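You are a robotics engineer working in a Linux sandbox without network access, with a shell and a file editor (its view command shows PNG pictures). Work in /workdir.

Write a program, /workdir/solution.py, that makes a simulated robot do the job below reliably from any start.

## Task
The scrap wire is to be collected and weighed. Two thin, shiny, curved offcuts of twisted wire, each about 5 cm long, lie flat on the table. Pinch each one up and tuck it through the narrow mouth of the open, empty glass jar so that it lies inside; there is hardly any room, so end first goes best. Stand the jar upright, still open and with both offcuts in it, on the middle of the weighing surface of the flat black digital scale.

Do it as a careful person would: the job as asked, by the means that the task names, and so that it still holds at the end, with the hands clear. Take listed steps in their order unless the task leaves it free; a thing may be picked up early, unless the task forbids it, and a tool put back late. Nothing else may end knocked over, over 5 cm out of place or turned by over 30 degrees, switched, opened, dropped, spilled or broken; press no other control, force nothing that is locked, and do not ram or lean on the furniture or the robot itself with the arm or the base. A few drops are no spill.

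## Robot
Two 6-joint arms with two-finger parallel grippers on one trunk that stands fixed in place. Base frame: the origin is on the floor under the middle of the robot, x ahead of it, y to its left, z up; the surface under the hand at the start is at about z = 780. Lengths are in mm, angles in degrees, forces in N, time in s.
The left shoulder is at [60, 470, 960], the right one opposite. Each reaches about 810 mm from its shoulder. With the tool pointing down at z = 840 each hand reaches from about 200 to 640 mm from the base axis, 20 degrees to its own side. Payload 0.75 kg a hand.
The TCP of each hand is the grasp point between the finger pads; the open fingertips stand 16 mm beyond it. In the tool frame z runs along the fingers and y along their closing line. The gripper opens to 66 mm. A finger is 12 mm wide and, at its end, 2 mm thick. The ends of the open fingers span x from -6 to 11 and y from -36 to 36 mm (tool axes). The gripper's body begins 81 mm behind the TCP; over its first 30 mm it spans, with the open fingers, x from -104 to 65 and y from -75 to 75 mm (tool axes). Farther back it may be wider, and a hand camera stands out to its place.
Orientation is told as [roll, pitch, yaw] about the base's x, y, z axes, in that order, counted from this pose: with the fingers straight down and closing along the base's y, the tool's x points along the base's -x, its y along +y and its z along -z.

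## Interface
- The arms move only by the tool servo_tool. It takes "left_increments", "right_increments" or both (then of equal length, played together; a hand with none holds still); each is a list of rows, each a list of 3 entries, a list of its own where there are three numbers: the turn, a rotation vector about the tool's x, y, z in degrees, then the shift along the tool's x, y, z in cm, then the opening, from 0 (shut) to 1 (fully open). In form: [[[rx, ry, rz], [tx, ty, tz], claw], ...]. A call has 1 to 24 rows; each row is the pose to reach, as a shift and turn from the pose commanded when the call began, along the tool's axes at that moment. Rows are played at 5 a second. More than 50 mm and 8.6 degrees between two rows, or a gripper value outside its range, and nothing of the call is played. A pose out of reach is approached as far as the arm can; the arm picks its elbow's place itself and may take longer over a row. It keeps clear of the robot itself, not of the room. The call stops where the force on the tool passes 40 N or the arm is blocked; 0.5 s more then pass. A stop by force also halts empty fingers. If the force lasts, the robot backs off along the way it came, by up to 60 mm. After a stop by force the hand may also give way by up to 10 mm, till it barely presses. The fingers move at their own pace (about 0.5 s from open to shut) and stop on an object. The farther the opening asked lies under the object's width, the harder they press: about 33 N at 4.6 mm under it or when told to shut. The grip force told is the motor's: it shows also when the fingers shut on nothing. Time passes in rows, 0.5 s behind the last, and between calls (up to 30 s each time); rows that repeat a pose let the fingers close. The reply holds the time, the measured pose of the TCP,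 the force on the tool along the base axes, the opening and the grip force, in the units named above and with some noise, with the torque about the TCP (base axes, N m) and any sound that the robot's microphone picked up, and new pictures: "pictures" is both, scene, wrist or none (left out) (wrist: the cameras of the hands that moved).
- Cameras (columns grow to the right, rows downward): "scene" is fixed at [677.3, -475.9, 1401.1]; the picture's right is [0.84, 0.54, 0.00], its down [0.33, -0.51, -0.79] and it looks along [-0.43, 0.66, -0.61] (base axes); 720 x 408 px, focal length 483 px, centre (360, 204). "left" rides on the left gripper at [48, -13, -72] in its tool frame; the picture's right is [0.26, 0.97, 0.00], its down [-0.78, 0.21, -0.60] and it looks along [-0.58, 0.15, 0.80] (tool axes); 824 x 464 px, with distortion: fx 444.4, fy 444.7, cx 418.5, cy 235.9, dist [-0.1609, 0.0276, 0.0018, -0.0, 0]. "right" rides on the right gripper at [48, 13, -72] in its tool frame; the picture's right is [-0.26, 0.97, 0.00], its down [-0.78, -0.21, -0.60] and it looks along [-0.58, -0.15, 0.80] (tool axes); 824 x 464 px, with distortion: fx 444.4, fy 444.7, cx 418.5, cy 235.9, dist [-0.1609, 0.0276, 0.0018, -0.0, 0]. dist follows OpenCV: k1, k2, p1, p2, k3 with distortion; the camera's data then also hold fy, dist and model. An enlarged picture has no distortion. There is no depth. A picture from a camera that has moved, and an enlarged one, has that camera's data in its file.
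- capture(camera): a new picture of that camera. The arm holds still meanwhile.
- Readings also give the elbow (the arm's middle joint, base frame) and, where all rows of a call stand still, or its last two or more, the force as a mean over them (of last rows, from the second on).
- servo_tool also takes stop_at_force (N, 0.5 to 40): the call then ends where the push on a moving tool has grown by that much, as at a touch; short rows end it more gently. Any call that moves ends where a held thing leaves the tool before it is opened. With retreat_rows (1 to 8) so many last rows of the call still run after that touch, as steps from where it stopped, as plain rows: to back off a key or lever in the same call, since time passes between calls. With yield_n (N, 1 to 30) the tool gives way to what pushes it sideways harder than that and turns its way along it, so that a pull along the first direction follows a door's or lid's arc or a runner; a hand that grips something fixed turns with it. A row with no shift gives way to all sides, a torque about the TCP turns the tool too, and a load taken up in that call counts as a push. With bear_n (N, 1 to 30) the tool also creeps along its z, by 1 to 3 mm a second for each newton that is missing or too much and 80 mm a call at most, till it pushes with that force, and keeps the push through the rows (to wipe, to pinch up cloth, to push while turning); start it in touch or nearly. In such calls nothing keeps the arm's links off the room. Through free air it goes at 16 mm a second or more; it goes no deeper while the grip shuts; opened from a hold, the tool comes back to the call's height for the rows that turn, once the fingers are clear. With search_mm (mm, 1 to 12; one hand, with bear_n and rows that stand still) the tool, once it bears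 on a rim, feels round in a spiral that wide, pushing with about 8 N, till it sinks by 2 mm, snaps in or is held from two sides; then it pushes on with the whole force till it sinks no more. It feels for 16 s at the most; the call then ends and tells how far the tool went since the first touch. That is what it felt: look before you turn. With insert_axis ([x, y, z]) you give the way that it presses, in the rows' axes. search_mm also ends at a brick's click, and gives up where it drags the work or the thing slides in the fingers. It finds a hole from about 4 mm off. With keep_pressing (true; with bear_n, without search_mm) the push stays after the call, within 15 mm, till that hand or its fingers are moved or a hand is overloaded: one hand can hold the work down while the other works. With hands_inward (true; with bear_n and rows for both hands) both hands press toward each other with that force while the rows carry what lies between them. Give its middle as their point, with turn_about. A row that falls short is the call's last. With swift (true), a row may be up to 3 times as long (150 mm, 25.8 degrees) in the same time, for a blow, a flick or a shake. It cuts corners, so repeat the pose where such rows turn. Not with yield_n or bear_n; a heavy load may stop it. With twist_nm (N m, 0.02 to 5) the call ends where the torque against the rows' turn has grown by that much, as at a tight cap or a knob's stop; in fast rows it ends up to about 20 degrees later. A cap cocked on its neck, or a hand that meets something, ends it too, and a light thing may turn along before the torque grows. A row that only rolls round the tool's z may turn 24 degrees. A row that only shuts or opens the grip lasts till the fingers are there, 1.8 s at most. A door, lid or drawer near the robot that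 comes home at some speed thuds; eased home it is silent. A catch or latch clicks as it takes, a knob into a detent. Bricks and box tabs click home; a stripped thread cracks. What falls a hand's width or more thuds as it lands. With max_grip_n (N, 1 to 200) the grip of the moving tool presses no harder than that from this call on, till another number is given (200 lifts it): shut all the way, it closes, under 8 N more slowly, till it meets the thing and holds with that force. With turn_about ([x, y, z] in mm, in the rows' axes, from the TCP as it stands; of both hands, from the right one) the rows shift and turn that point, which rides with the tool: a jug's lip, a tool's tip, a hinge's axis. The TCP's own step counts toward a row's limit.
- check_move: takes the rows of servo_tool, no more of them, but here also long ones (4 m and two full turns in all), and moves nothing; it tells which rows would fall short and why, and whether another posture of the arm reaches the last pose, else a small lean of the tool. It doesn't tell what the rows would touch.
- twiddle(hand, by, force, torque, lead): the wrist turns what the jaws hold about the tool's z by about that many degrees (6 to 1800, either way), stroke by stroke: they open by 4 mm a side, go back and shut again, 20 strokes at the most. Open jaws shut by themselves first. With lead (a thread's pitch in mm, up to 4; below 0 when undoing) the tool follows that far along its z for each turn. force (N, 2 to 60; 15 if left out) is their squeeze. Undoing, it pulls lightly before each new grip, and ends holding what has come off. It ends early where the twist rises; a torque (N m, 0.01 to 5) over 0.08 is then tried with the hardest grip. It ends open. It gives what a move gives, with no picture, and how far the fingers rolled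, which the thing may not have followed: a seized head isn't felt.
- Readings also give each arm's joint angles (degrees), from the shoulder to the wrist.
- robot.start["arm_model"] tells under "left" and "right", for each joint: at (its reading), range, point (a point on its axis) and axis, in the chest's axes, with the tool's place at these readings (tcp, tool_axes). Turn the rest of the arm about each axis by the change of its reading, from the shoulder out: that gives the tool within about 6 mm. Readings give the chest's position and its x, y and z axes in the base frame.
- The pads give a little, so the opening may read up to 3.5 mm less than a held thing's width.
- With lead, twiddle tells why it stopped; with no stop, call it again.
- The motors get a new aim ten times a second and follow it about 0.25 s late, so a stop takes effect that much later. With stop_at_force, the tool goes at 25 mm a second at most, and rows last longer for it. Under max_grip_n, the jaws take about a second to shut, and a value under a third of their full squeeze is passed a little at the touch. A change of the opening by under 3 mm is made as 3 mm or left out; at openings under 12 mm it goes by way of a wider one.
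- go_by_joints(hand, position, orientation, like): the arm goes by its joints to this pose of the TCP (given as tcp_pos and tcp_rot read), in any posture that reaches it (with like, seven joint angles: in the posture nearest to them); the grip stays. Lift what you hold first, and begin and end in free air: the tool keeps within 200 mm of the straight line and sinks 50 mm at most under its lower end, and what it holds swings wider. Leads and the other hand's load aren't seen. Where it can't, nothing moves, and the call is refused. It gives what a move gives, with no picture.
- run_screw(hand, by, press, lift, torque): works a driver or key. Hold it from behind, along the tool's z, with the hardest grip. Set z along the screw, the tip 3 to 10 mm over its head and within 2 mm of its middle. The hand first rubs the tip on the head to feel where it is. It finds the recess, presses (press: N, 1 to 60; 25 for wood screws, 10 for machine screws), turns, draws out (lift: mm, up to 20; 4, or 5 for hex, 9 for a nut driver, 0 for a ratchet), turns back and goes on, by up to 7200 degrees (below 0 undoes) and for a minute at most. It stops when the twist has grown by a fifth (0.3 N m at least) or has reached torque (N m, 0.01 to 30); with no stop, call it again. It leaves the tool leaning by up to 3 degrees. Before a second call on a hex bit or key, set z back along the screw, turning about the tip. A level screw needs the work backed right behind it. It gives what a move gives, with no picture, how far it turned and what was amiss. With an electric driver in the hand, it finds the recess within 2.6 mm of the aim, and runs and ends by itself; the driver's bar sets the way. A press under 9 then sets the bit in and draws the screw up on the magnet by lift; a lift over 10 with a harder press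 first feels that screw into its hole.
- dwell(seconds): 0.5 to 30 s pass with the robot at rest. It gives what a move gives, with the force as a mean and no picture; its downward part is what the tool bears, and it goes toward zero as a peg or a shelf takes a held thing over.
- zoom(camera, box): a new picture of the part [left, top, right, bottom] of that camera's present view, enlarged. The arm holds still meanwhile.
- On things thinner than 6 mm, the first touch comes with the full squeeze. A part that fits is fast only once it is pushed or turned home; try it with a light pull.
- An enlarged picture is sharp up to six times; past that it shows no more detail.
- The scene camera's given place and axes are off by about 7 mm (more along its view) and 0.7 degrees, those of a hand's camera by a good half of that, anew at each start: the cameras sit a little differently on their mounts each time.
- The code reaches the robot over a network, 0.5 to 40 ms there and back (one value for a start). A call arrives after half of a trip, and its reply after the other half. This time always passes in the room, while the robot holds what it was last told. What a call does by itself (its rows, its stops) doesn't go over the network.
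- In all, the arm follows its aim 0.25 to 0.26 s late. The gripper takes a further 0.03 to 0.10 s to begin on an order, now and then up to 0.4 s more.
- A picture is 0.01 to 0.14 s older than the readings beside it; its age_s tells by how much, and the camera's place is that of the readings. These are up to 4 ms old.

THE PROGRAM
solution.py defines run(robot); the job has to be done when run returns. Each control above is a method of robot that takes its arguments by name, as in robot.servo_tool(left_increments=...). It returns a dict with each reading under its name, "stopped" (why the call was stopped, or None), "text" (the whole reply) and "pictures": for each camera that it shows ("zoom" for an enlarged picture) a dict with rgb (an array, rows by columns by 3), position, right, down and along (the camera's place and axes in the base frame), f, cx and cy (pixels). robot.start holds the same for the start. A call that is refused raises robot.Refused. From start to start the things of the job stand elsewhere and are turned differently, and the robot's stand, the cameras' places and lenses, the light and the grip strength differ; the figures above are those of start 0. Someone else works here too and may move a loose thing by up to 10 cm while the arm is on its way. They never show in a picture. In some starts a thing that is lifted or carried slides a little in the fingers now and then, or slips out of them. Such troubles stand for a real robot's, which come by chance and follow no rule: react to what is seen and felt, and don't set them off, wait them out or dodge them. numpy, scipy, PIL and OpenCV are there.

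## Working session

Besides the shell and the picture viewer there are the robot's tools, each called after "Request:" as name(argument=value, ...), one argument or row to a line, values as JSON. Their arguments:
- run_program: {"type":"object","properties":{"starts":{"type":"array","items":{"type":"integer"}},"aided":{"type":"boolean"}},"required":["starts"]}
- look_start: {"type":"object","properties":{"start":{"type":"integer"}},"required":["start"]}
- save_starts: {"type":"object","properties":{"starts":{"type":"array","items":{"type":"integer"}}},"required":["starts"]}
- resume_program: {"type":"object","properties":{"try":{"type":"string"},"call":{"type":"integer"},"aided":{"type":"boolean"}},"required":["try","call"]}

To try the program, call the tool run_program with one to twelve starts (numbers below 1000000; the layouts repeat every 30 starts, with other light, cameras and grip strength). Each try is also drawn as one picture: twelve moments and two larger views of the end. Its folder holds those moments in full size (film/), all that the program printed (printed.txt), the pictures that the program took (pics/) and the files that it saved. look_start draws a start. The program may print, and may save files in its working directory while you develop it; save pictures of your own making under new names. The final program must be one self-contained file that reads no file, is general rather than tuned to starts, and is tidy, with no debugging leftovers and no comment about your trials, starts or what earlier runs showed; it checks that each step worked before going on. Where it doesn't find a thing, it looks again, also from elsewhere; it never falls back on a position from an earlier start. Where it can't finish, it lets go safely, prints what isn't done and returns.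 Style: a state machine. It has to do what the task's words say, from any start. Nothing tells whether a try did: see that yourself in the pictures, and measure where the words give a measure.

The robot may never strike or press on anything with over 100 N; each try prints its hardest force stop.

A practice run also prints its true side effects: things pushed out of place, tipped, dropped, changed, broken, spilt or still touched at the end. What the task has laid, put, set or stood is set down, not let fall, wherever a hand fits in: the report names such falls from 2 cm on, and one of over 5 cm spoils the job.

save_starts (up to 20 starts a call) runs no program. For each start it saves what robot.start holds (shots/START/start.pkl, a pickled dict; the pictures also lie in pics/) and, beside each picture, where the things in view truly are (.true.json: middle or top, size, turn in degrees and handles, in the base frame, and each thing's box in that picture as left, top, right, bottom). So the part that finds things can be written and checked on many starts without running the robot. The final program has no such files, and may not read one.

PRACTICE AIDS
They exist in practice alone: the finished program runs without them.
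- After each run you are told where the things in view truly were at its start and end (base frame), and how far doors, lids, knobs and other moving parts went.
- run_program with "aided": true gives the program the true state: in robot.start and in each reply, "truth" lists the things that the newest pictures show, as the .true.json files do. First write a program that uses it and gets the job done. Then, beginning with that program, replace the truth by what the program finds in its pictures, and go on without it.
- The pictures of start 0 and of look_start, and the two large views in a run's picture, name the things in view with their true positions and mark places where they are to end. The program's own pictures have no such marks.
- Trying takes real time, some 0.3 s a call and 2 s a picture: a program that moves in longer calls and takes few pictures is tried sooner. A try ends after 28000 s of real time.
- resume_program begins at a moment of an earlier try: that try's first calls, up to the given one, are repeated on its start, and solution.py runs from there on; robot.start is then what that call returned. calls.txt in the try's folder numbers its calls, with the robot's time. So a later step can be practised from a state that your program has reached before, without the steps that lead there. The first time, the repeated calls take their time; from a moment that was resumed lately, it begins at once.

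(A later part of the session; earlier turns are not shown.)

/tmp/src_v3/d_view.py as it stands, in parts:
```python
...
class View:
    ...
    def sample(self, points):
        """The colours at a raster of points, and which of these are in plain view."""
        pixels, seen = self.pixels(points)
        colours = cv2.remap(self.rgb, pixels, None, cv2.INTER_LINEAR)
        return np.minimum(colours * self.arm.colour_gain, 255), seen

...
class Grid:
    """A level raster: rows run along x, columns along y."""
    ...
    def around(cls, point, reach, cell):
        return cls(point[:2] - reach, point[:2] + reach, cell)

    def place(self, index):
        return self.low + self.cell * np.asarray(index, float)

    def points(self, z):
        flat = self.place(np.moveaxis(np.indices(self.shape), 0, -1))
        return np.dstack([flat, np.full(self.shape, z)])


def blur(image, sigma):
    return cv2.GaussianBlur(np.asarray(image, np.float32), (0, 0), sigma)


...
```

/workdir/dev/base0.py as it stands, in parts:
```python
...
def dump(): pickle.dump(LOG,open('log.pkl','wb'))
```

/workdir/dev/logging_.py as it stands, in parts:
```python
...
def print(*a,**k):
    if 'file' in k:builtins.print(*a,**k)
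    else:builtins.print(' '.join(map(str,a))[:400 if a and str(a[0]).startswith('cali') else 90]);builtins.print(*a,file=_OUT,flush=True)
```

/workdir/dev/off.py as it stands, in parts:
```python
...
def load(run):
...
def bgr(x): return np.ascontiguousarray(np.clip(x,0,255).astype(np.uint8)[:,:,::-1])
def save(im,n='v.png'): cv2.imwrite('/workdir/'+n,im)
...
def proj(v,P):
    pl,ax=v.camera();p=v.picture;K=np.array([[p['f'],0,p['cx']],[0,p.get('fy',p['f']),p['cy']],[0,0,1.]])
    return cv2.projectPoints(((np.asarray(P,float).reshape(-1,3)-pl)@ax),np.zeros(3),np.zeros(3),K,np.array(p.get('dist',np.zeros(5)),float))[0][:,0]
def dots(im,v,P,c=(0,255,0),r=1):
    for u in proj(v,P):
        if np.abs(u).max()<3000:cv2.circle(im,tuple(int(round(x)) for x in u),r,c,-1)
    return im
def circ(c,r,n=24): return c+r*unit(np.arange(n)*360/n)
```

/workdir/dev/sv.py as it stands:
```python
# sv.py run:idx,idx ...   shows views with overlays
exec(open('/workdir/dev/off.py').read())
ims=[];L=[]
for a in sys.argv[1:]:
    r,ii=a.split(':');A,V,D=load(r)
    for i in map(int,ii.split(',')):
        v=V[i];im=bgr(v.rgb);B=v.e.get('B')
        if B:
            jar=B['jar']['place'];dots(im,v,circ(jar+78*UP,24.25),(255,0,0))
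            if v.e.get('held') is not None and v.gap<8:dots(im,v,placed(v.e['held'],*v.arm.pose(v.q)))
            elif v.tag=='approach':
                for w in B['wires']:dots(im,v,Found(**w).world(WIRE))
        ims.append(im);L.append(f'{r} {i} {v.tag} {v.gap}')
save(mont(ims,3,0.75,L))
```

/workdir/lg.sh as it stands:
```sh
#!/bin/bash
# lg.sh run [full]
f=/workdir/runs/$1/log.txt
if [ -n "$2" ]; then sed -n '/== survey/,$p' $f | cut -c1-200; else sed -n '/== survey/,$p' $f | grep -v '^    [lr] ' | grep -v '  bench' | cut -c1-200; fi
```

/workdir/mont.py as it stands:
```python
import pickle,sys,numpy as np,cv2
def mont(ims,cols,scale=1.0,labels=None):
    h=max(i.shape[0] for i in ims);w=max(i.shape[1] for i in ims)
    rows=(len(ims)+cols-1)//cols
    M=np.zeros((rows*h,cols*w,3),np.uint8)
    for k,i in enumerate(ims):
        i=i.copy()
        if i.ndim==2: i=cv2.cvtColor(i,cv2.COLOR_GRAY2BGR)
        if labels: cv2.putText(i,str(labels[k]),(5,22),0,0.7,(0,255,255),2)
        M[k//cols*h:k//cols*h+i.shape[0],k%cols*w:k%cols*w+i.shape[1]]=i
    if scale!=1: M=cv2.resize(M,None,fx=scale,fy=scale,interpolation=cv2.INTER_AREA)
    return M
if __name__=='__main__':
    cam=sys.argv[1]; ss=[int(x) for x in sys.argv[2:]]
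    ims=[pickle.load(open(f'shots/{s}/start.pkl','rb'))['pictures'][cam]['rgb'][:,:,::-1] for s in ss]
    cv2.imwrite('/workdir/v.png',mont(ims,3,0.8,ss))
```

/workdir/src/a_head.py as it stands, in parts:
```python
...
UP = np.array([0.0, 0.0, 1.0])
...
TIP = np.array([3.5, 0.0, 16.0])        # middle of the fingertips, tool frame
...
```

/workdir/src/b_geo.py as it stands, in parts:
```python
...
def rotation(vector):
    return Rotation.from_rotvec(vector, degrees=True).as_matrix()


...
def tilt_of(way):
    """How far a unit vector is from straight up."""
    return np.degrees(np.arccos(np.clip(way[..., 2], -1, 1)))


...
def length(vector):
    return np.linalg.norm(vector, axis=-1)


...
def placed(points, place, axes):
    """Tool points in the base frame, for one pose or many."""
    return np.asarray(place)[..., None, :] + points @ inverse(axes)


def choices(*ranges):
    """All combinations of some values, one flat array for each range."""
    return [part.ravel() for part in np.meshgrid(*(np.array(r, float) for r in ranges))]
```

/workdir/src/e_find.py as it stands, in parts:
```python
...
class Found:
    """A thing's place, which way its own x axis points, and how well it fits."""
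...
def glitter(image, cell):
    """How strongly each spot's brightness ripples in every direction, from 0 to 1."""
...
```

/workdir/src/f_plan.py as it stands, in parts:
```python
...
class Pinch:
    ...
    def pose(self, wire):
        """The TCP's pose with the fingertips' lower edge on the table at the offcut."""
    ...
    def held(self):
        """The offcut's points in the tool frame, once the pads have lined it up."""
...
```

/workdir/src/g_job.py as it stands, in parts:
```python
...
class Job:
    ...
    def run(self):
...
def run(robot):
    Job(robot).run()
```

View /workdir/v.png

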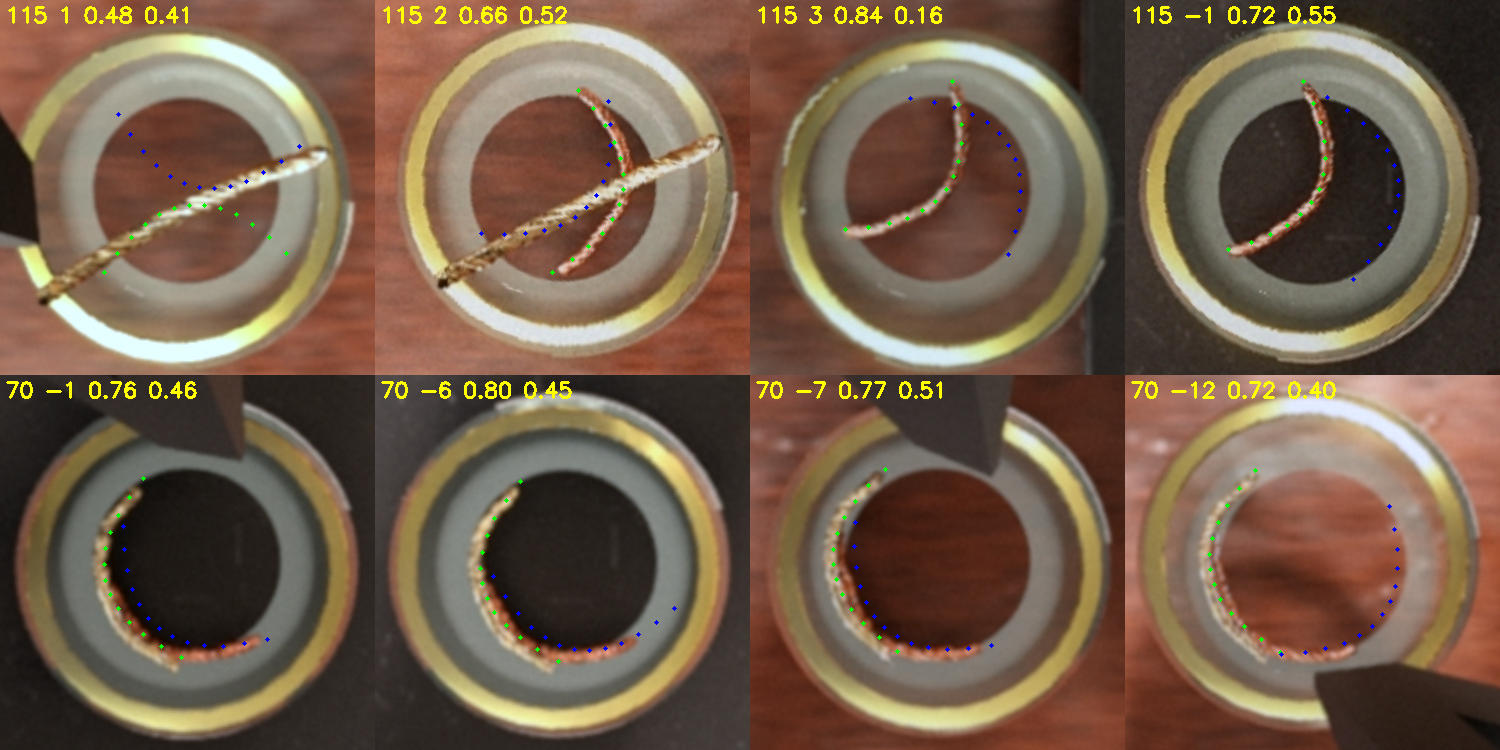

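```bash
cd /workdir && ./lg.sh 016_start115 1 | awk '/== approach/{p=1} p' | head -45 | cut -c1-190; python dev/sv.py 016_start115:18,19,20,21,22; grep -E "find_jar|wires_in|==" runs/015_start115/log.txt | head -30 | cut -c1-120
```

```text
== approach inside 0
    r 10 tcp [ 424.7 -195.1  933.4] q [22.  16.8 99.2 42.1 58.5 88.5] lead [-0.3 -2.4  0.2  0.5  0.1 -0.3] gap 33.9 F [16.  8. -3.] t 85.0
  look 17 right approach
   find_jar [([346.9, -149.8, 780.0], 0, 0.12)]
    r 6 tcp [ 424.8 -196.6  808.9] q [ 21.7  30.4 105.6  53.4  44.1  70.3] lead [ 0.  -0.1 -0.1 -0.  -0.3  0.2] gap 33.9 F [-0. -0.  6.] t 86.8
  look 18 right approach
   find_wires [([431.3, -179.4, 781.5], 68, 0.74)]
== pinch inside 0
    r 2 tcp [ 426.6 -196.   802.8] q [ 21.7  31.4 105.2  53.5  43.6  70.3] lead [ 0.3 -0.2 -0.6  0.3 -0.3 -0.4] gap 17.9 F [-12.  -6.   5.] t 88.0
    r 5 tcp [ 427.1 -195.1  794.7] q [ 21.8  32.4 105.6  55.4  42.2  67.5] lead [ 0.2  0.7 -0.3 -0.1 -0.1  0.2] gap 18.8 F [-2. -4. 16.] t 89.6
    r 1 tcp [ 426.9 -195.2  794.7] q [ 21.8  32.4 105.5  55.2  42.4  68.1] lead [ 0.2  0.3 -0.3  0.1 -0.3 -0.4] gap 18.5 F [-3. -4. 10.] t 90.4
    r 4 tcp [ 425.6 -195.   794.9] q [ 21.8  32.4 105.5  55.   42.7  68.2] lead [ 0.2  0.3 -0.2  0.3 -0.6 -0.5] gap 1.4 F [-7. -6. 12.] t 91.9
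== lift inside 0
    r 4 tcp [ 425.1 -195.6  816.3] q [ 21.9  29.3 105.5  52.3  44.5  71.9] lead [ 0.1 -2.4 -0.9 -0.   0.3  0.2] gap 1.4 F [ -0.  -1. -10.] t 93.3
  look 19 right lift
== aim inside 0
    r 37 tcp [468.2 -17.2 928.9] q [ 42.   31.5  78.2  29.2  34.  -83.8] lead [ 0.3 -0.2 -0.8  0.2 -0.6 -0.3] gap 1.4 F [-14. -14.   0.] t 101.9
  look 20 right aim
   find_jar [([436.2, 16.2, 780.0], 0, 0.5)]
== tuck inside 0
    r 4 tcp [438.2  13.9 928.9] q [ 47.1  31.6  78.2  24.7  31.7 -76. ] lead [ 0.1 -0.3 -0.8  0.6 -0.3 -0.4] gap 1.4 F [-12. -15.   1.] t 103.3
    r 6 tcp [438.1  15.2 896.6] q [ 47.   34.1  80.8  29.6  26.6 -81.7] lead [-0.2  0.3  0.1 -0.3 -0.3  0.3] gap 1.7 F [2. 3. 9.] t 105.1
  look 21 right tuck
   find_jar [([438.8, 15.6, 780.0], 0, 0.53)]
    r 1 tcp [437.9  15.4 896.7] q [ 47.1  34.1  80.8  29.6  26.5 -81.7] lead [-0.1 -1.1 -0.4  0.1  0.  -0. ] gap 1.7 F [-2. -2.  0.] t 105.9
    r 4 tcp [437.7  15.3 896.6] q [ 47.   34.1  80.8  29.6  26.6 -81.7] lead [-0.1 -1.1 -0.4  0.1 -0.1  0. ] gap 11.5 F [-2. -1. -0.] t 107.4
    r 4 tcp [437.5  14.2 924.1] q [ 47.   32.1  78.1  25.3  31.9 -76.7] lead [-0.1 -2.9 -0.7  0.3  0.1 -0.1] gap 11.5 F [-0.  1. -9.] t 108.8
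== count inside 0
    r 14 tcp [419.2  31.5 917.7] q [  58.    43.3   53.8  -13.2   61.4 -125.8] lead [ 0.1 -0.1 -1.3 -0.1  0.6 -0.3] gap 65.8 F [-12. -18.  -0.] t 112.2
  look 22 right count
   find_jar [([435.4, 17.0, 780.0], 0, 0.5)]
   wires_in_jar [([446.6, 18.2, 786.0], 96, 0.48), ([428.6, 21.0, 786.0], 260, 0.41)]
== choose inside 1
  pinch right 0.6 1.5
== approach inside 1
    r 43 tcp [ 500.3 -131.9  935.1] q [ 32.9  24.   85.7  17.6  40.6 153. ] lead [-0.2 -2.5 -0.2  0.1 -0.   0.3] gap 33.9 F [16. 11. -2.] t 124.1
  look 23 right approach
   find_jar [([435.8, 16.3, 780.0], 0, 0.48)]
    r 7 tcp [ 500.7 -131.9  807.9] q [ 32.8  36.1  91.9  26.9  23.8 142.2] lead [-0.  -0.3  0.3  0.2 -0.7 -0.1] gap 33.9 F [3. 2. 6.] t 126.2
  look 24 right approach
   find_wires [([502.0, -111.2, 781.5], 274, 0.7)]
== pinch inside 1
    r 2 tcp [ 499.9 -132.8  802.5] q [ 33.   36.5  92.6  26.7  22.3 142.6] lead [ 0.  -0.1  0.   1.3 -0.3 -1.4] gap 17.9 F [4. 1. 5.] t 127.3
    r 5 tcp [ 500.6 -130.7  794.9] q [ 32.9  37.5  92.7  29.9  20.9 139.3] lead [ 0.1  0.5 -0.1 -0.1 -0.5  0. ] gap 17.9 F [-3. -4. 13.] t 128.8
    r 1 tcp [ 500.9 -130.1  795. ] q [ 32.9  37.6  92.7  30.4  20.8 138.7] lead [ 0.1  0.1 -0.1 -0.6 -0.3  0.6] gap 17.9 F [ 1. -0.  8.] t 129.6
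== calibrate inside 0
== survey inside 0
   find_jar [([435.2, 17.1, 780.0], 0, 0.46)]
   find_jar [([436.7, 25.8, 798.0], 0, 0.07)]
== count inside 0
   find_jar [([434.8, 17.1, 780.0], 0, 0.58)]
   wires_in_jar [([435.2, 3.1, 786.0], 180, 0.15), ([434.4, 30.7, 786.0], 0, 0.12)]
== choose inside 0
== approach inside 0
   find_jar [([344.8, -148.5, 780.0], 0, 0.09)]
== pinch inside 0
== lift inside 0
== aim inside 0
   find_jar [([435.8, 17.7, 780.0], 0, 0.5)]
== tuck inside 0
   find_jar [([435.8, 18.3, 780.0], 0, 0.38)]
== count inside 0
   find_jar [([434.8, 17.3, 780.0], 0, 0.55)]
   wires_in_jar [([438.8, 8.5, 786.0], 224, 0.81), ([443.2, 6.1, 786.0], 228, 0.2)]
== choose inside 1
== approach inside 1
   find_jar [([435.3, 17.4, 780.0], 0, 0.49)]
== pinch inside 1
== lift inside 1
== aim inside 1
   find_jar [([435.7, 17.4, 780.0], 0, 0.48)]
== tuck inside 1
   find_jar [([435.3, 17.0, 780.0], 0, 0.49)]
== count inside 1
   find_jar [([435.3, 16.4, 780.0], 0, 0.53)]
```

View /workdir/v.png

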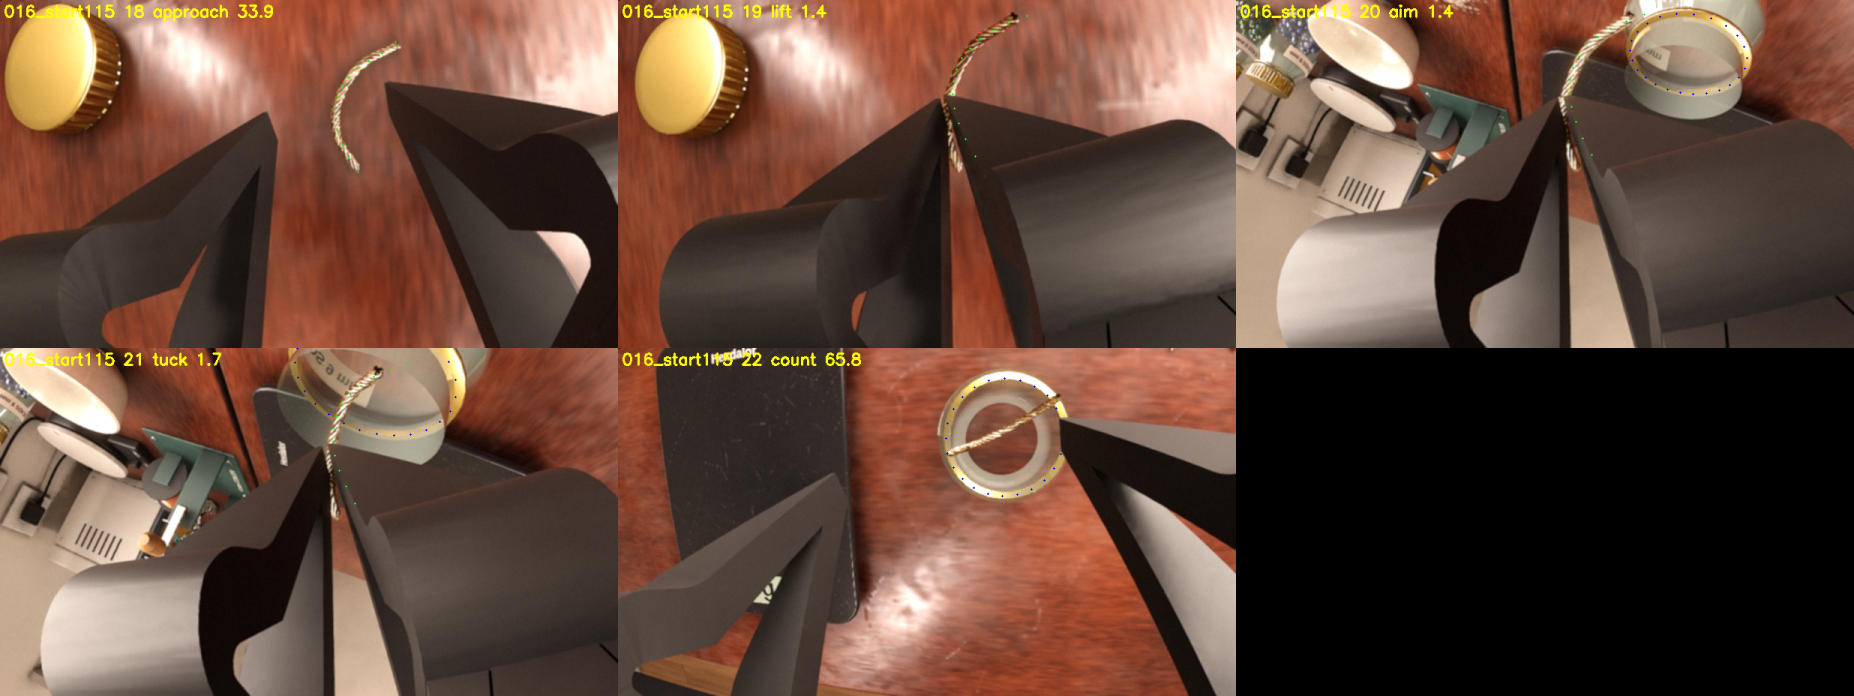

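```bash
cd /workdir && cat > dev/t23.py <<'E'
exec(open('/workdir/dev/off.py').read())
from multiprocessing import Pool
cv2.setNumThreads(1)
def one(run):
    try:A,V,D=load(run)
    except Exception as e:return []
    out=[]
    for i,v in enumerate(V[:-1]):
        if v.tag=='tuck' and V[i+1].tag=='count':
            c=V[i+1];j=Found(**v.e['B']['jar']);pl,ax=v.arm.pose(v.q);w=placed(v.e['held'],pl,ax)-j.place-93*UP
            lo,hi=w[w[:,2].argmin()],w[w[:,2].argmax()];ch=w[0]-w[-1]
            g=Grid.around(j.place,42,0.5);im=bgr(c.sample(g.points(j.place[2]+6))[0])
            cl=np.degrees(np.arcsin(abs(ax[2,1])))
            out.append((im,f'{run[1:3]}_{run[9:]}',f'{run} {i} lean {tilt_of(-ax[:,2]):.0f} close {cl:.0f} depth {-w[:,2].mean():.0f} low {lo[2]:.0f} r {length(lo[:2]):.0f} hi {hi[2]:.0f} rmax {length(w[:,:2]).max():.0f} slope {np.degrees(np.arcsin(abs(ch[2])/length(ch))):.0f} dgap {v.gap-V[i-1].gap:.1f}'))
    return out
if __name__=='__main__':
    runs=[r.split('/')[-1] for p in sys.argv[1:] for r in sorted(glob.glob(f'/workdir/runs/{p}*'))]
    with Pool(4) as p:R=sum(p.map(one,runs),[])
    for r in R:print(r[2])
    save(mont([r[0] for r in R],11,1,[r[1] for r in R]))
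E
OMP_NUM_THREADS=1 python dev/t23.py 013 014 015 016
```

```text
013_start39 41 lean 45 close 38 depth 4 low -23 r 11 hi 16 rmax 11 slope 64 dgap 0.0
013_start39 49 lean 50 close 41 depth 1 low -21 r 11 hi 19 rmax 12 slope 65 dgap 0.0
013_start63 21 lean 55 close 35 depth -0 low -20 r 9 hi 22 rmax 10 slope 73 dgap 0.0
013_start63 46 lean 50 close 41 depth 3 low -24 r 9 hi 18 rmax 9 slope 72 dgap 0.0
013_start70 92 lean 50 close 23 depth 4 low -22 r 10 hi 18 rmax 11 slope 65 dgap 0.0
013_start70 98 lean 50 close 33 depth 4 low -23 r 11 hi 18 rmax 11 slope 68 dgap 0.0
013_start75 21 lean 45 close 38 depth 3 low -22 r 11 hi 18 rmax 11 slope 67 dgap 0.0
013_start75 29 lean 35 close 30 depth -2 low -16 r 15 hi 19 rmax 15 slope 51 dgap 0.0
013_start81 21 lean 45 close 38 depth 2 low -23 r 9 hi 18 rmax 12 slope 68 dgap 0.0
013_start81 46 lean 45 close 30 depth 9 low -27 r 12 hi 12 rmax 12 slope 62 dgap 0.0
013_start87 21 lean 55 close 36 depth -2 low -19 r 6 hi 23 rmax 11 slope 74 dgap 0.0
013_start87 46 lean 60 close 38 depth 5 low -26 r 9 hi 16 rmax 9 slope 74 dgap 0.0
014_start103 23 lean 50 close 33 depth 5 low -24 r 10 hi 17 rmax 10 slope 68 dgap 0.4
014_start103 29 lean 40 close 33 depth 8 low -27 r 11 hi 13 rmax 11 slope 66 dgap 0.0
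014_start104 21 lean 50 close 33 depth 1 low -21 r 9 hi 21 rmax 11 slope 73 dgap 0.0
014_start104 46 lean 50 close 41 depth 5 low -25 r 9 hi 16 rmax 12 slope 68 dgap 0.0
014_start106 21 lean 45 close 30 depth 8 low -26 r 12 hi 13 rmax 12 slope 62 dgap 0.0
014_start106 26 lean 46 close 22 depth -12 low -7 r 9 hi 32 rmax 12 slope 63 dgap 0.0
014_start108 21 lean 55 close 36 depth 5 low -25 r 7 hi 17 rmax 10 slope 74 dgap 0.0
014_start108 27 lean 50 close 42 depth 2 low -22 r 9 hi 19 rmax 9 slope 69 dgap 0.0
014_start109 22 lean 50 close 33 depth 3 low -22 r 10 hi 19 rmax 10 slope 67 dgap 0.0
014_start109 28 lean 45 close 30 depth -1 low -18 r 11 hi 22 rmax 11 slope 64 dgap 0.0
014_start110 21 lean 45 close 38 depth 2 low -22 r 10 hi 19 rmax 11 slope 68 dgap -0.2
014_start110 26 lean 46 close 21 depth -5 low -15 r 8 hi 26 rmax 12 slope 67 dgap 0.0
014_start112 21 lean 45 close 30 depth 2 low -21 r 10 hi 19 rmax 11 slope 65 dgap 0.0
014_start112 27 lean 40 close 19 depth 8 low -27 r 10 hi 14 rmax 10 slope 70 dgap 0.0
014_start113 21 lean 40 close 27 depth -1 low -18 r 11 hi 20 rmax 13 slope 60 dgap 0.0
014_start113 27 lean 39 close 27 depth 5 low -24 r 13 hi 14 rmax 13 slope 59 dgap 0.0
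014_start114 27 lean 50 close 33 depth -2 low -19 r 8 hi 24 rmax 11 slope 77 dgap 0.0
014_start116 21 lean 40 close 34 depth 3 low -23 r 12 hi 17 rmax 12 slope 63 dgap 0.0
014_start116 27 lean 40 close 34 depth 10 low -29 r 12 hi 10 rmax 12 slope 63 dgap 0.0
014_start94 21 lean 40 close 34 depth 2 low -20 r 10 hi 19 rmax 12 slope 62 dgap 0.0
014_start94 27 lean 45 close 30 depth 1 low -20 r 9 hi 20 rmax 11 slope 67 dgap 0.0
015_start114 21 lean 45 close 30 depth 1 low -21 r 7 hi 21 rmax 12 slope 72 dgap 0.0
015_start114 27 lean 50 close 42 depth 1 low -21 r 9 hi 19 rmax 11 slope 65 dgap 0.0
015_start115 21 lean 50 close 41 depth 3 low -23 r 9 hi 19 rmax 9 slope 72 dgap 0.0
015_start115 27 lean 50 close 42 depth 1 low -21 r 9 hi 20 rmax 10 slope 68 dgap 0.0
015_start29 21 lean 55 close 35 depth 4 low -24 r 10 hi 18 rmax 10 slope 73 dgap 0.0
015_start29 46 lean 45 close 38 depth 1 low -21 r 9 hi 20 rmax 10 slope 68 dgap 0.0
015_start37 21 lean 39 close 27 depth 2 low -21 r 12 hi 18 rmax 12 slope 63 dgap 0.0
015_start37 27 lean 40 close 10 depth -1 low -21 r 8 hi 21 rmax 9 slope 74 dgap 0.0
015_start42 44 lean 55 close 35 depth 4 low -24 r 9 hi 18 rmax 9 slope 73 dgap 0.0
015_start42 69 lean 55 close 45 depth 4 low -25 r 10 hi 17 rmax 10 slope 69 dgap 0.0
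015_start63 21 lean 55 close 35 depth -1 low -19 r 9 hi 23 rmax 9 slope 73 dgap 0.0
015_start63 27 lean 35 close 8 depth 0 low -22 r 10 hi 19 rmax 12 slope 67 dgap 0.0
015_start66 44 lean 60 close 48 depth 1 low -23 r 9 hi 19 rmax 10 slope 74 dgap 0.0
015_start70 21 lean 50 close 32 depth 5 low -24 r 12 hi 17 rmax 12 slope 67 dgap 0.0
015_start70 27 lean 50 close 33 depth 1 low -21 r 10 hi 20 rmax 10 slope 68 dgap 0.0
016_start115 21 lean 41 close 28 depth 3 low -23 r 9 hi 18 rmax 13 slope 69 dgap 0.3
016_start115 27 lean 55 close 45 depth 2 low -23 r 7 hi 19 rmax 9 slope 73 dgap 0.0
016_start29 21 lean 45 close 38 depth 2 low -22 r 10 hi 19 rmax 10 slope 68 dgap 0.0
016_start29 29 lean 55 close 36 depth 0 low -20 r 9 hi 22 rmax 10 slope 73 dgap 0.0
016_start37 21 lean 45 close 30 depth 2 low -22 r 10 hi 19 rmax 10 slope 68 dgap 0.0
016_start37 46 lean 55 close 45 depth 1 low -21 r 11 hi 20 rmax 11 slope 69 dgap 0.0
016_start42 21 lean 55 close 45 depth 4 low -24 r 9 hi 17 rmax 10 slope 69 dgap 0.0
016_start42 46 lean 60 close 48 depth 2 low -24 r 6 hi 19 rmax 9 slope 74 dgap 0.0
016_start51 21 lean 45 close 38 depth 2 low -21 r 8 hi 19 rmax 12 slope 66 dgap 0.0
016_start51 46 lean 50 close 42 depth 1 low -21 r 10 hi 19 rmax 11 slope 65 dgap 0.0
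016_start63 21 lean 55 close 35 depth 4 low -24 r 10 hi 18 rmax 10 slope 73 dgap 0.0
016_start63 27 lean 35 close 8 depth 0 low -22 r 10 hi 19 rmax 11 slope 68 dgap 0.0
016_start66 44 lean 60 close 49 depth -0 low -21 r 8 hi 21 rmax 9 slope 74 dgap 0.0
016_start66 50 lean 50 close 33 depth 1 low -18 r 14 hi 19 rmax 14 slope 56 dgap 0.0
016_start70 21 lean 55 close 45 depth 4 low -25 r 10 hi 16 rmax 10 slope 69 dgap 0.0
016_start70 27 lean 50 close 23 depth 1 low -21 r 9 hi 20 rmax 10 slope 67 dgap 0.0
```

View /workdir/v.png

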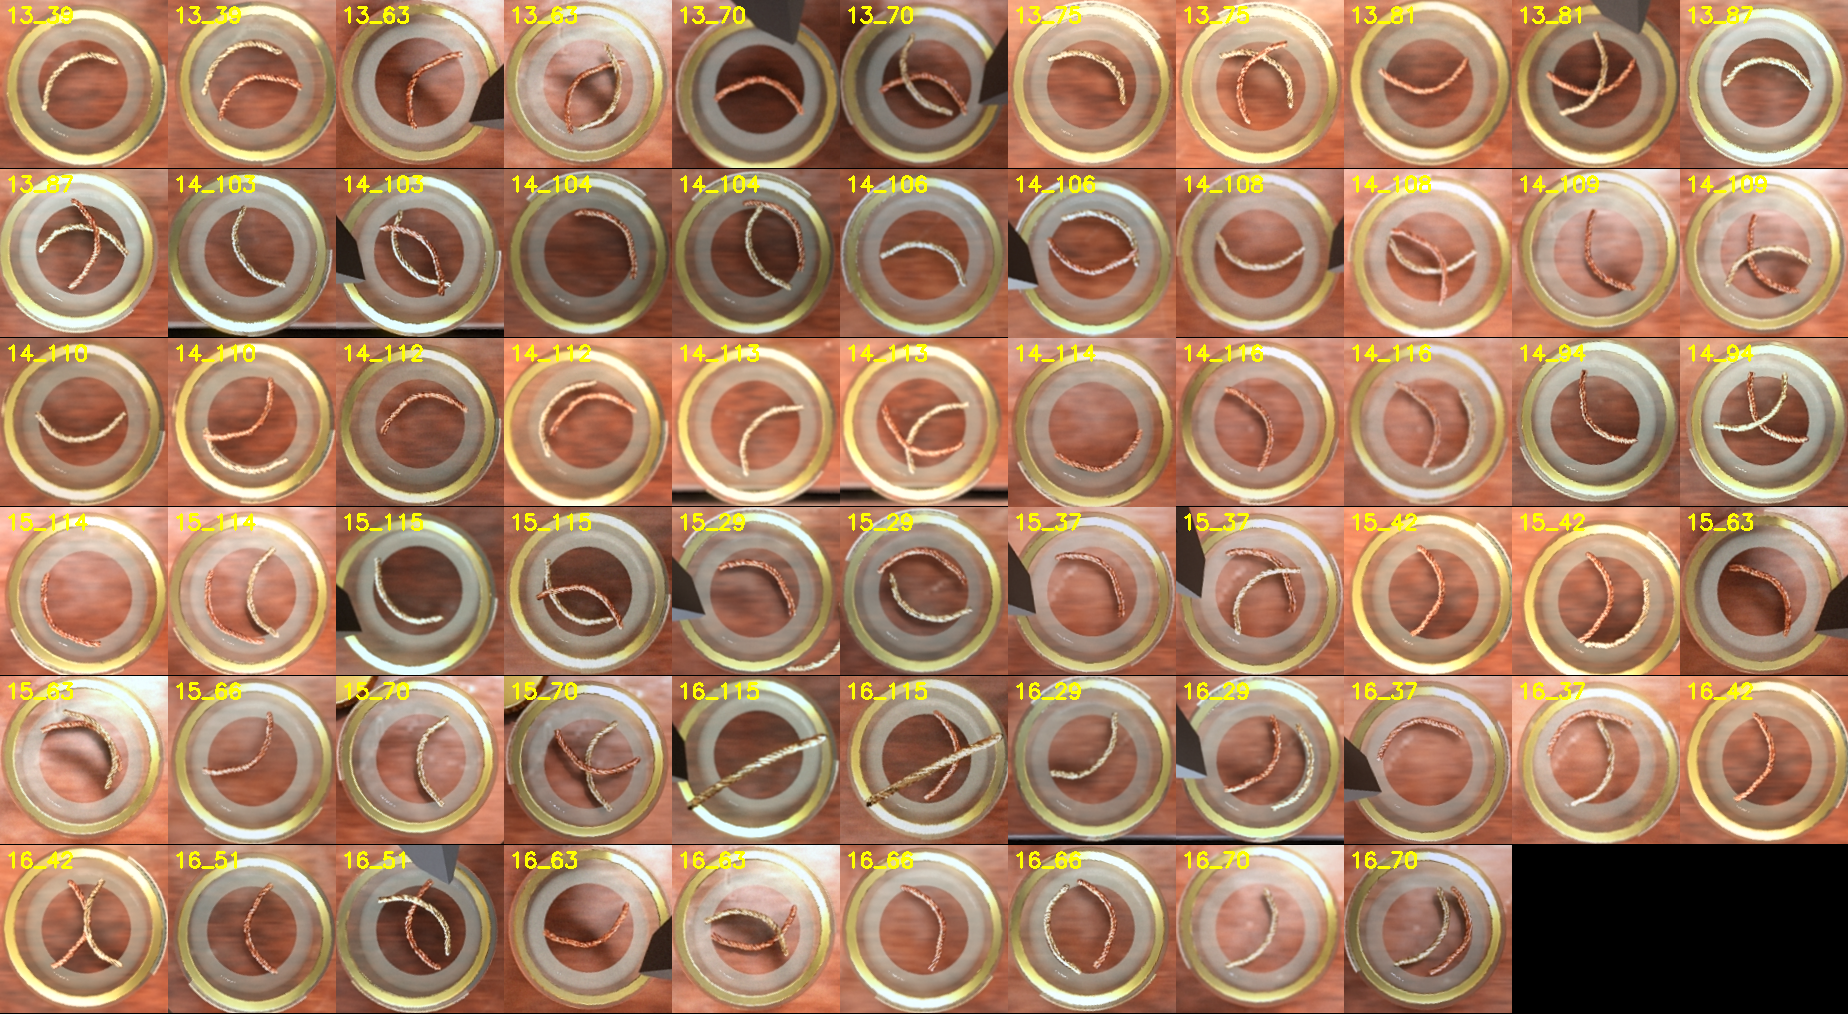

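```bash
cd /workdir && cat > dev/t24.py <<'E'
exec(open('/workdir/dev/off.py').read())
ims=[];L=[]
for run,ii in(('016_start115',(19,20,21)),('014_start103',(21,22,23))):
  A,V,D=load(run)
  for i in ii:
    v=V[i];im=cv2.resize(bgr(v.rgb),None,fx=2,fy=2,interpolation=cv2.INTER_CUBIC);j=Found(**v.e['B']['jar'])
    for P,c in((placed(v.e['held'],*v.arm.pose(v.q)),(0,255,0)),(circ(j.place+93*UP,22,40),(255,0,0)),(circ(j.place+78*UP,24.25,40),(0,0,255))):
        for u in proj(v,P):
            if np.abs(u).max()<3000:cv2.circle(im,tuple(int(2*x) for x in u),2,c,-1)
    ims.append(im[:520,660:1260]);L.append(f'{run} {i} {v.tag} {v.gap}')
save(mont(ims,3,1,L))
A,V,D=load('016_start115');v=V[21];print(v.e['held'].round(1));j=Found(**v.e['B']['jar']);pl,ax=v.arm.pose(v.q);print((placed(v.e['held'],pl,ax)-j.place).round(1),ax.round(2),pl+ax@TIP-j.place)
E
python dev/t24.py
```

```text
[[-8.8  4.9  9.4]
 [-4.3  3.3 12.5]
 [-0.3  2.3 15.4]
 [ 3.5  2.  18. ]
 [ 6.9  2.4 20.4]
 [ 9.9  3.4 22.5]
 [12.6  5.1 24.4]
 [14.9  7.4 26. ]
 [17.  10.3 27.4]
 [18.6 14.  28.6]
 [19.9 18.2 29.5]
 [20.9 23.2 30.2]
 [21.5 28.7 30.6]]
[[ -6.4  10.8 111.2]
 [ -2.3   9.7 107.6]
 [  1.1   8.5 104. ]
 [  3.7   7.3 100.4]
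 [  5.5   6.   96.9]
 [  6.5   4.7  93.4]
 [  6.8   3.4  90. ]
 [  6.3   2.1  86.6]
 [  5.    0.7  83.2]
 [  2.9  -0.6  79.9]
 [  0.1  -2.1  76.6]
 [ -3.6  -3.5  73.4]
 [ -8.   -5.   70.2]] [[ 0.45 -0.86  0.25]
 [-0.77 -0.23  0.6 ]
 [-0.46 -0.46 -0.76]] [  4.91665756   6.50254299 102.84584888]
```

View /workdir/v.png

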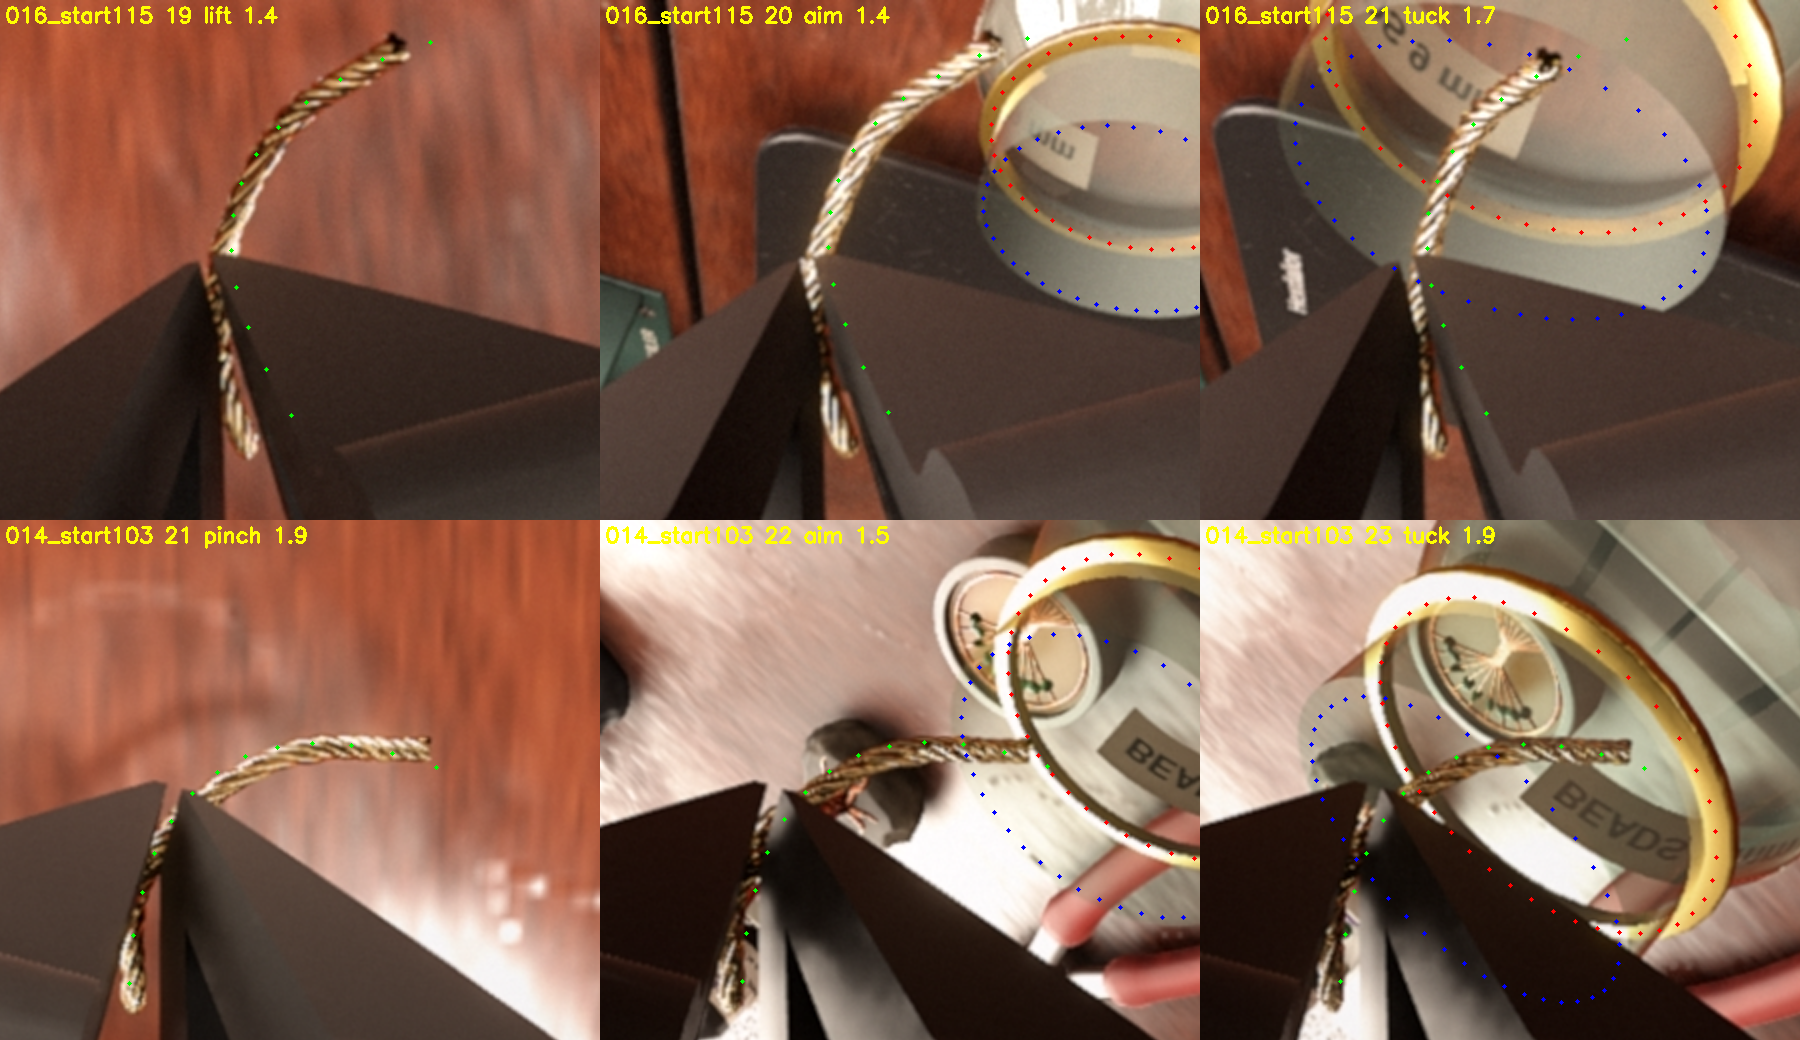

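```bash
cd /workdir && cat > dev/mkheld.py <<'E'
exec(open('/workdir/dev/off.py').read())
from multiprocessing import Pool
def one(run):
    try:A,V,D=load(run)
    except Exception as e:return []
    out=[]
    for i,v in enumerate(V[:-1]):
        if v.tag in('pinch','lift') and v.gap<8 and v.e.get('held') is not None:
            v.arm.robot=None;v.name=f'{run[1:3]}_{run[9:]} {i}';out.append(v)
    return out
if __name__=='__main__':
    runs=[r.split('/')[-1] for p in sys.argv[1:] for r in sorted(glob.glob(f'/workdir/runs/{p}*'))]
    with Pool(4) as p:R=sum(p.map(one,runs),[])
    pickle.dump(R,open('/tmp/held.pkl','wb'));print(len(R))
E
python dev/mkheld.py 011 012 013 014 015 016
cat > dev/t25.py <<'E'
exec(open('/workdir/dev/off.py').read())
R=pickle.load(open('/tmp/held.pkl','rb'))
def fit(view,held):
    nearest = length(held - TIP).argmin()
    ahead = held[min(nearest + 1, len(held) - 1)] - held[max(nearest - 1, 0)];ahead/=length(ahead)
    normal = np.cross(held[0] - held[6], held[-1] - held[6]);normal/=length(normal)
    skew, slip, aside, roll = (part[:, None] for part in choices(range(-30, 31, 3), range(-6, 7, 2), (-1.2, 0, 1.2), range(-90,91,15)))
    guesses = placed(held - held[nearest] + (slip * ahead)[:, None], held[nearest] + aside * [0, 1, 0], rotation(skew * normal)@rotation(roll*ahead))
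    pixels, seen = view.pixels(placed(guesses, *view.arm.pose(view.q)))
    middles = (pixels[:, 1:] + pixels[:, :-1]) / 2
    field = blur(glitter(view.rgb.astype(np.float32), 0.25), 5)
    shown = length(np.diff(pixels, axis=1)) / 4 * (seen[:, 1:] & seen[:, :-1])
    fit = (shown * (cv2.remap(field, middles, None, cv2.INTER_LINEAR) - 0.45)).sum(1)
    doubt = np.log1p((skew / 15)**2 + (slip / 3)**2+(roll/30)**2)[:, 0]
    s=fit-1.2*doubt;k=s.argmax();k0=np.where(roll[:,0]==0,s,-99).argmax()
    return guesses[k],guesses[k0],(skew[k,0],slip[k,0],roll[k,0],s[k],s[k0])
out=[]
for v in R:
    g,g0,p=fit(v,v.e['held']);out.append((v,g,g0,p))
out.sort(key=lambda o:-(o[3][3]-o[3][4]))
print([(o[0].name,o[0].gap,int(o[3][2]),round(float(o[3][3]),1),round(float(o[3][4]),1),round(float(length(o[1]-o[2]).max()))) for o in out[:24]])
print(Counter(int(o[3][2]) for o in out),np.percentile([o[3][3] for o in out],[0,5,25,50,75]))
ims=[];L=[]
for v,g,g0,p in out[:28]:
    im=bgr(v.rgb);P=v.arm.pose(v.q);dots(im,v,placed(g0,*P),(255,0,0),2);dots(im,v,placed(g,*P),(0,255,0),2)
    c=proj(v,placed(TIP[None],*P))[0].astype(int);im=cv2.copyMakeBorder(im,200,200,200,200,0);ims.append(im[c[1]+200-150:c[1]+200+110,c[0]+200-130:c[0]+200+130]);L.append(f'{v.name} {v.gap} r{p[2]:.0f} {p[3]-p[4]:.1f}')
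save(mont(ims,7,1,L))
E
python dev/t25.py
```

```text
122
[('11_33 21', 1.8, -15, 12.6, 11.5, 5), ('13_87 44', 1.6, -15, 20.6, 19.6, 8), ('11_36 36', 1.5, -15, 21.9, 20.9, 8), ('15_42 42', 1.5, -15, 17.8, 17.0, 7), ('15_114 25', 1.5, -15, 14.9, 14.0, 6), ('11_33 15', 1.6, -15, 17.3, 16.6, 7), ('16_42 19', 1.5, -15, 17.1, 16.4, 7), ('12_51 50', 1.4, -15, 11.7, 11.1, 6), ('11_42 15', 1.5, -15, 16.3, 15.6, 7), ('12_51 55', 1.6, -15, 11.7, 11.1, 6), ('15_66 42', 1.5, -15, 19.5, 18.9, 8), ('11_36 15', 1.5, -15, 15.2, 14.6, 6), ('13_63 19', 1.7, -15, 17.9, 17.4, 7), ('14_109 19', 1.4, -15, 17.3, 16.7, 7), ('11_51 15', 1.6, -15, 11.6, 11.1, 6), ('12_51 60', 1.6, -15, 11.4, 10.9, 6), ('16_63 19', 1.7, -15, 20.1, 19.6, 8), ('16_66 42', 1.5, -15, 19.2, 18.8, 8), ('12_57 51', 1.5, -15, 20.1, 19.7, 7), ('13_39 39', 1.4, -15, 17.9, 17.5, 6), ('14_112 19', 1.6, -15, 14.3, 13.8, 6), ('12_57 48', 1.5, -15, 20.3, 19.9, 7), ('14_116 19', 1.9, -15, 11.3, 10.9, 6), ('15_66 48', 1.5, -15, 16.4, 16.0, 6)]
Counter({0: 62, -15: 56, 15: 4}) [ 0.          0.13963326 11.90688008 14.82678053 17.90652949]
```

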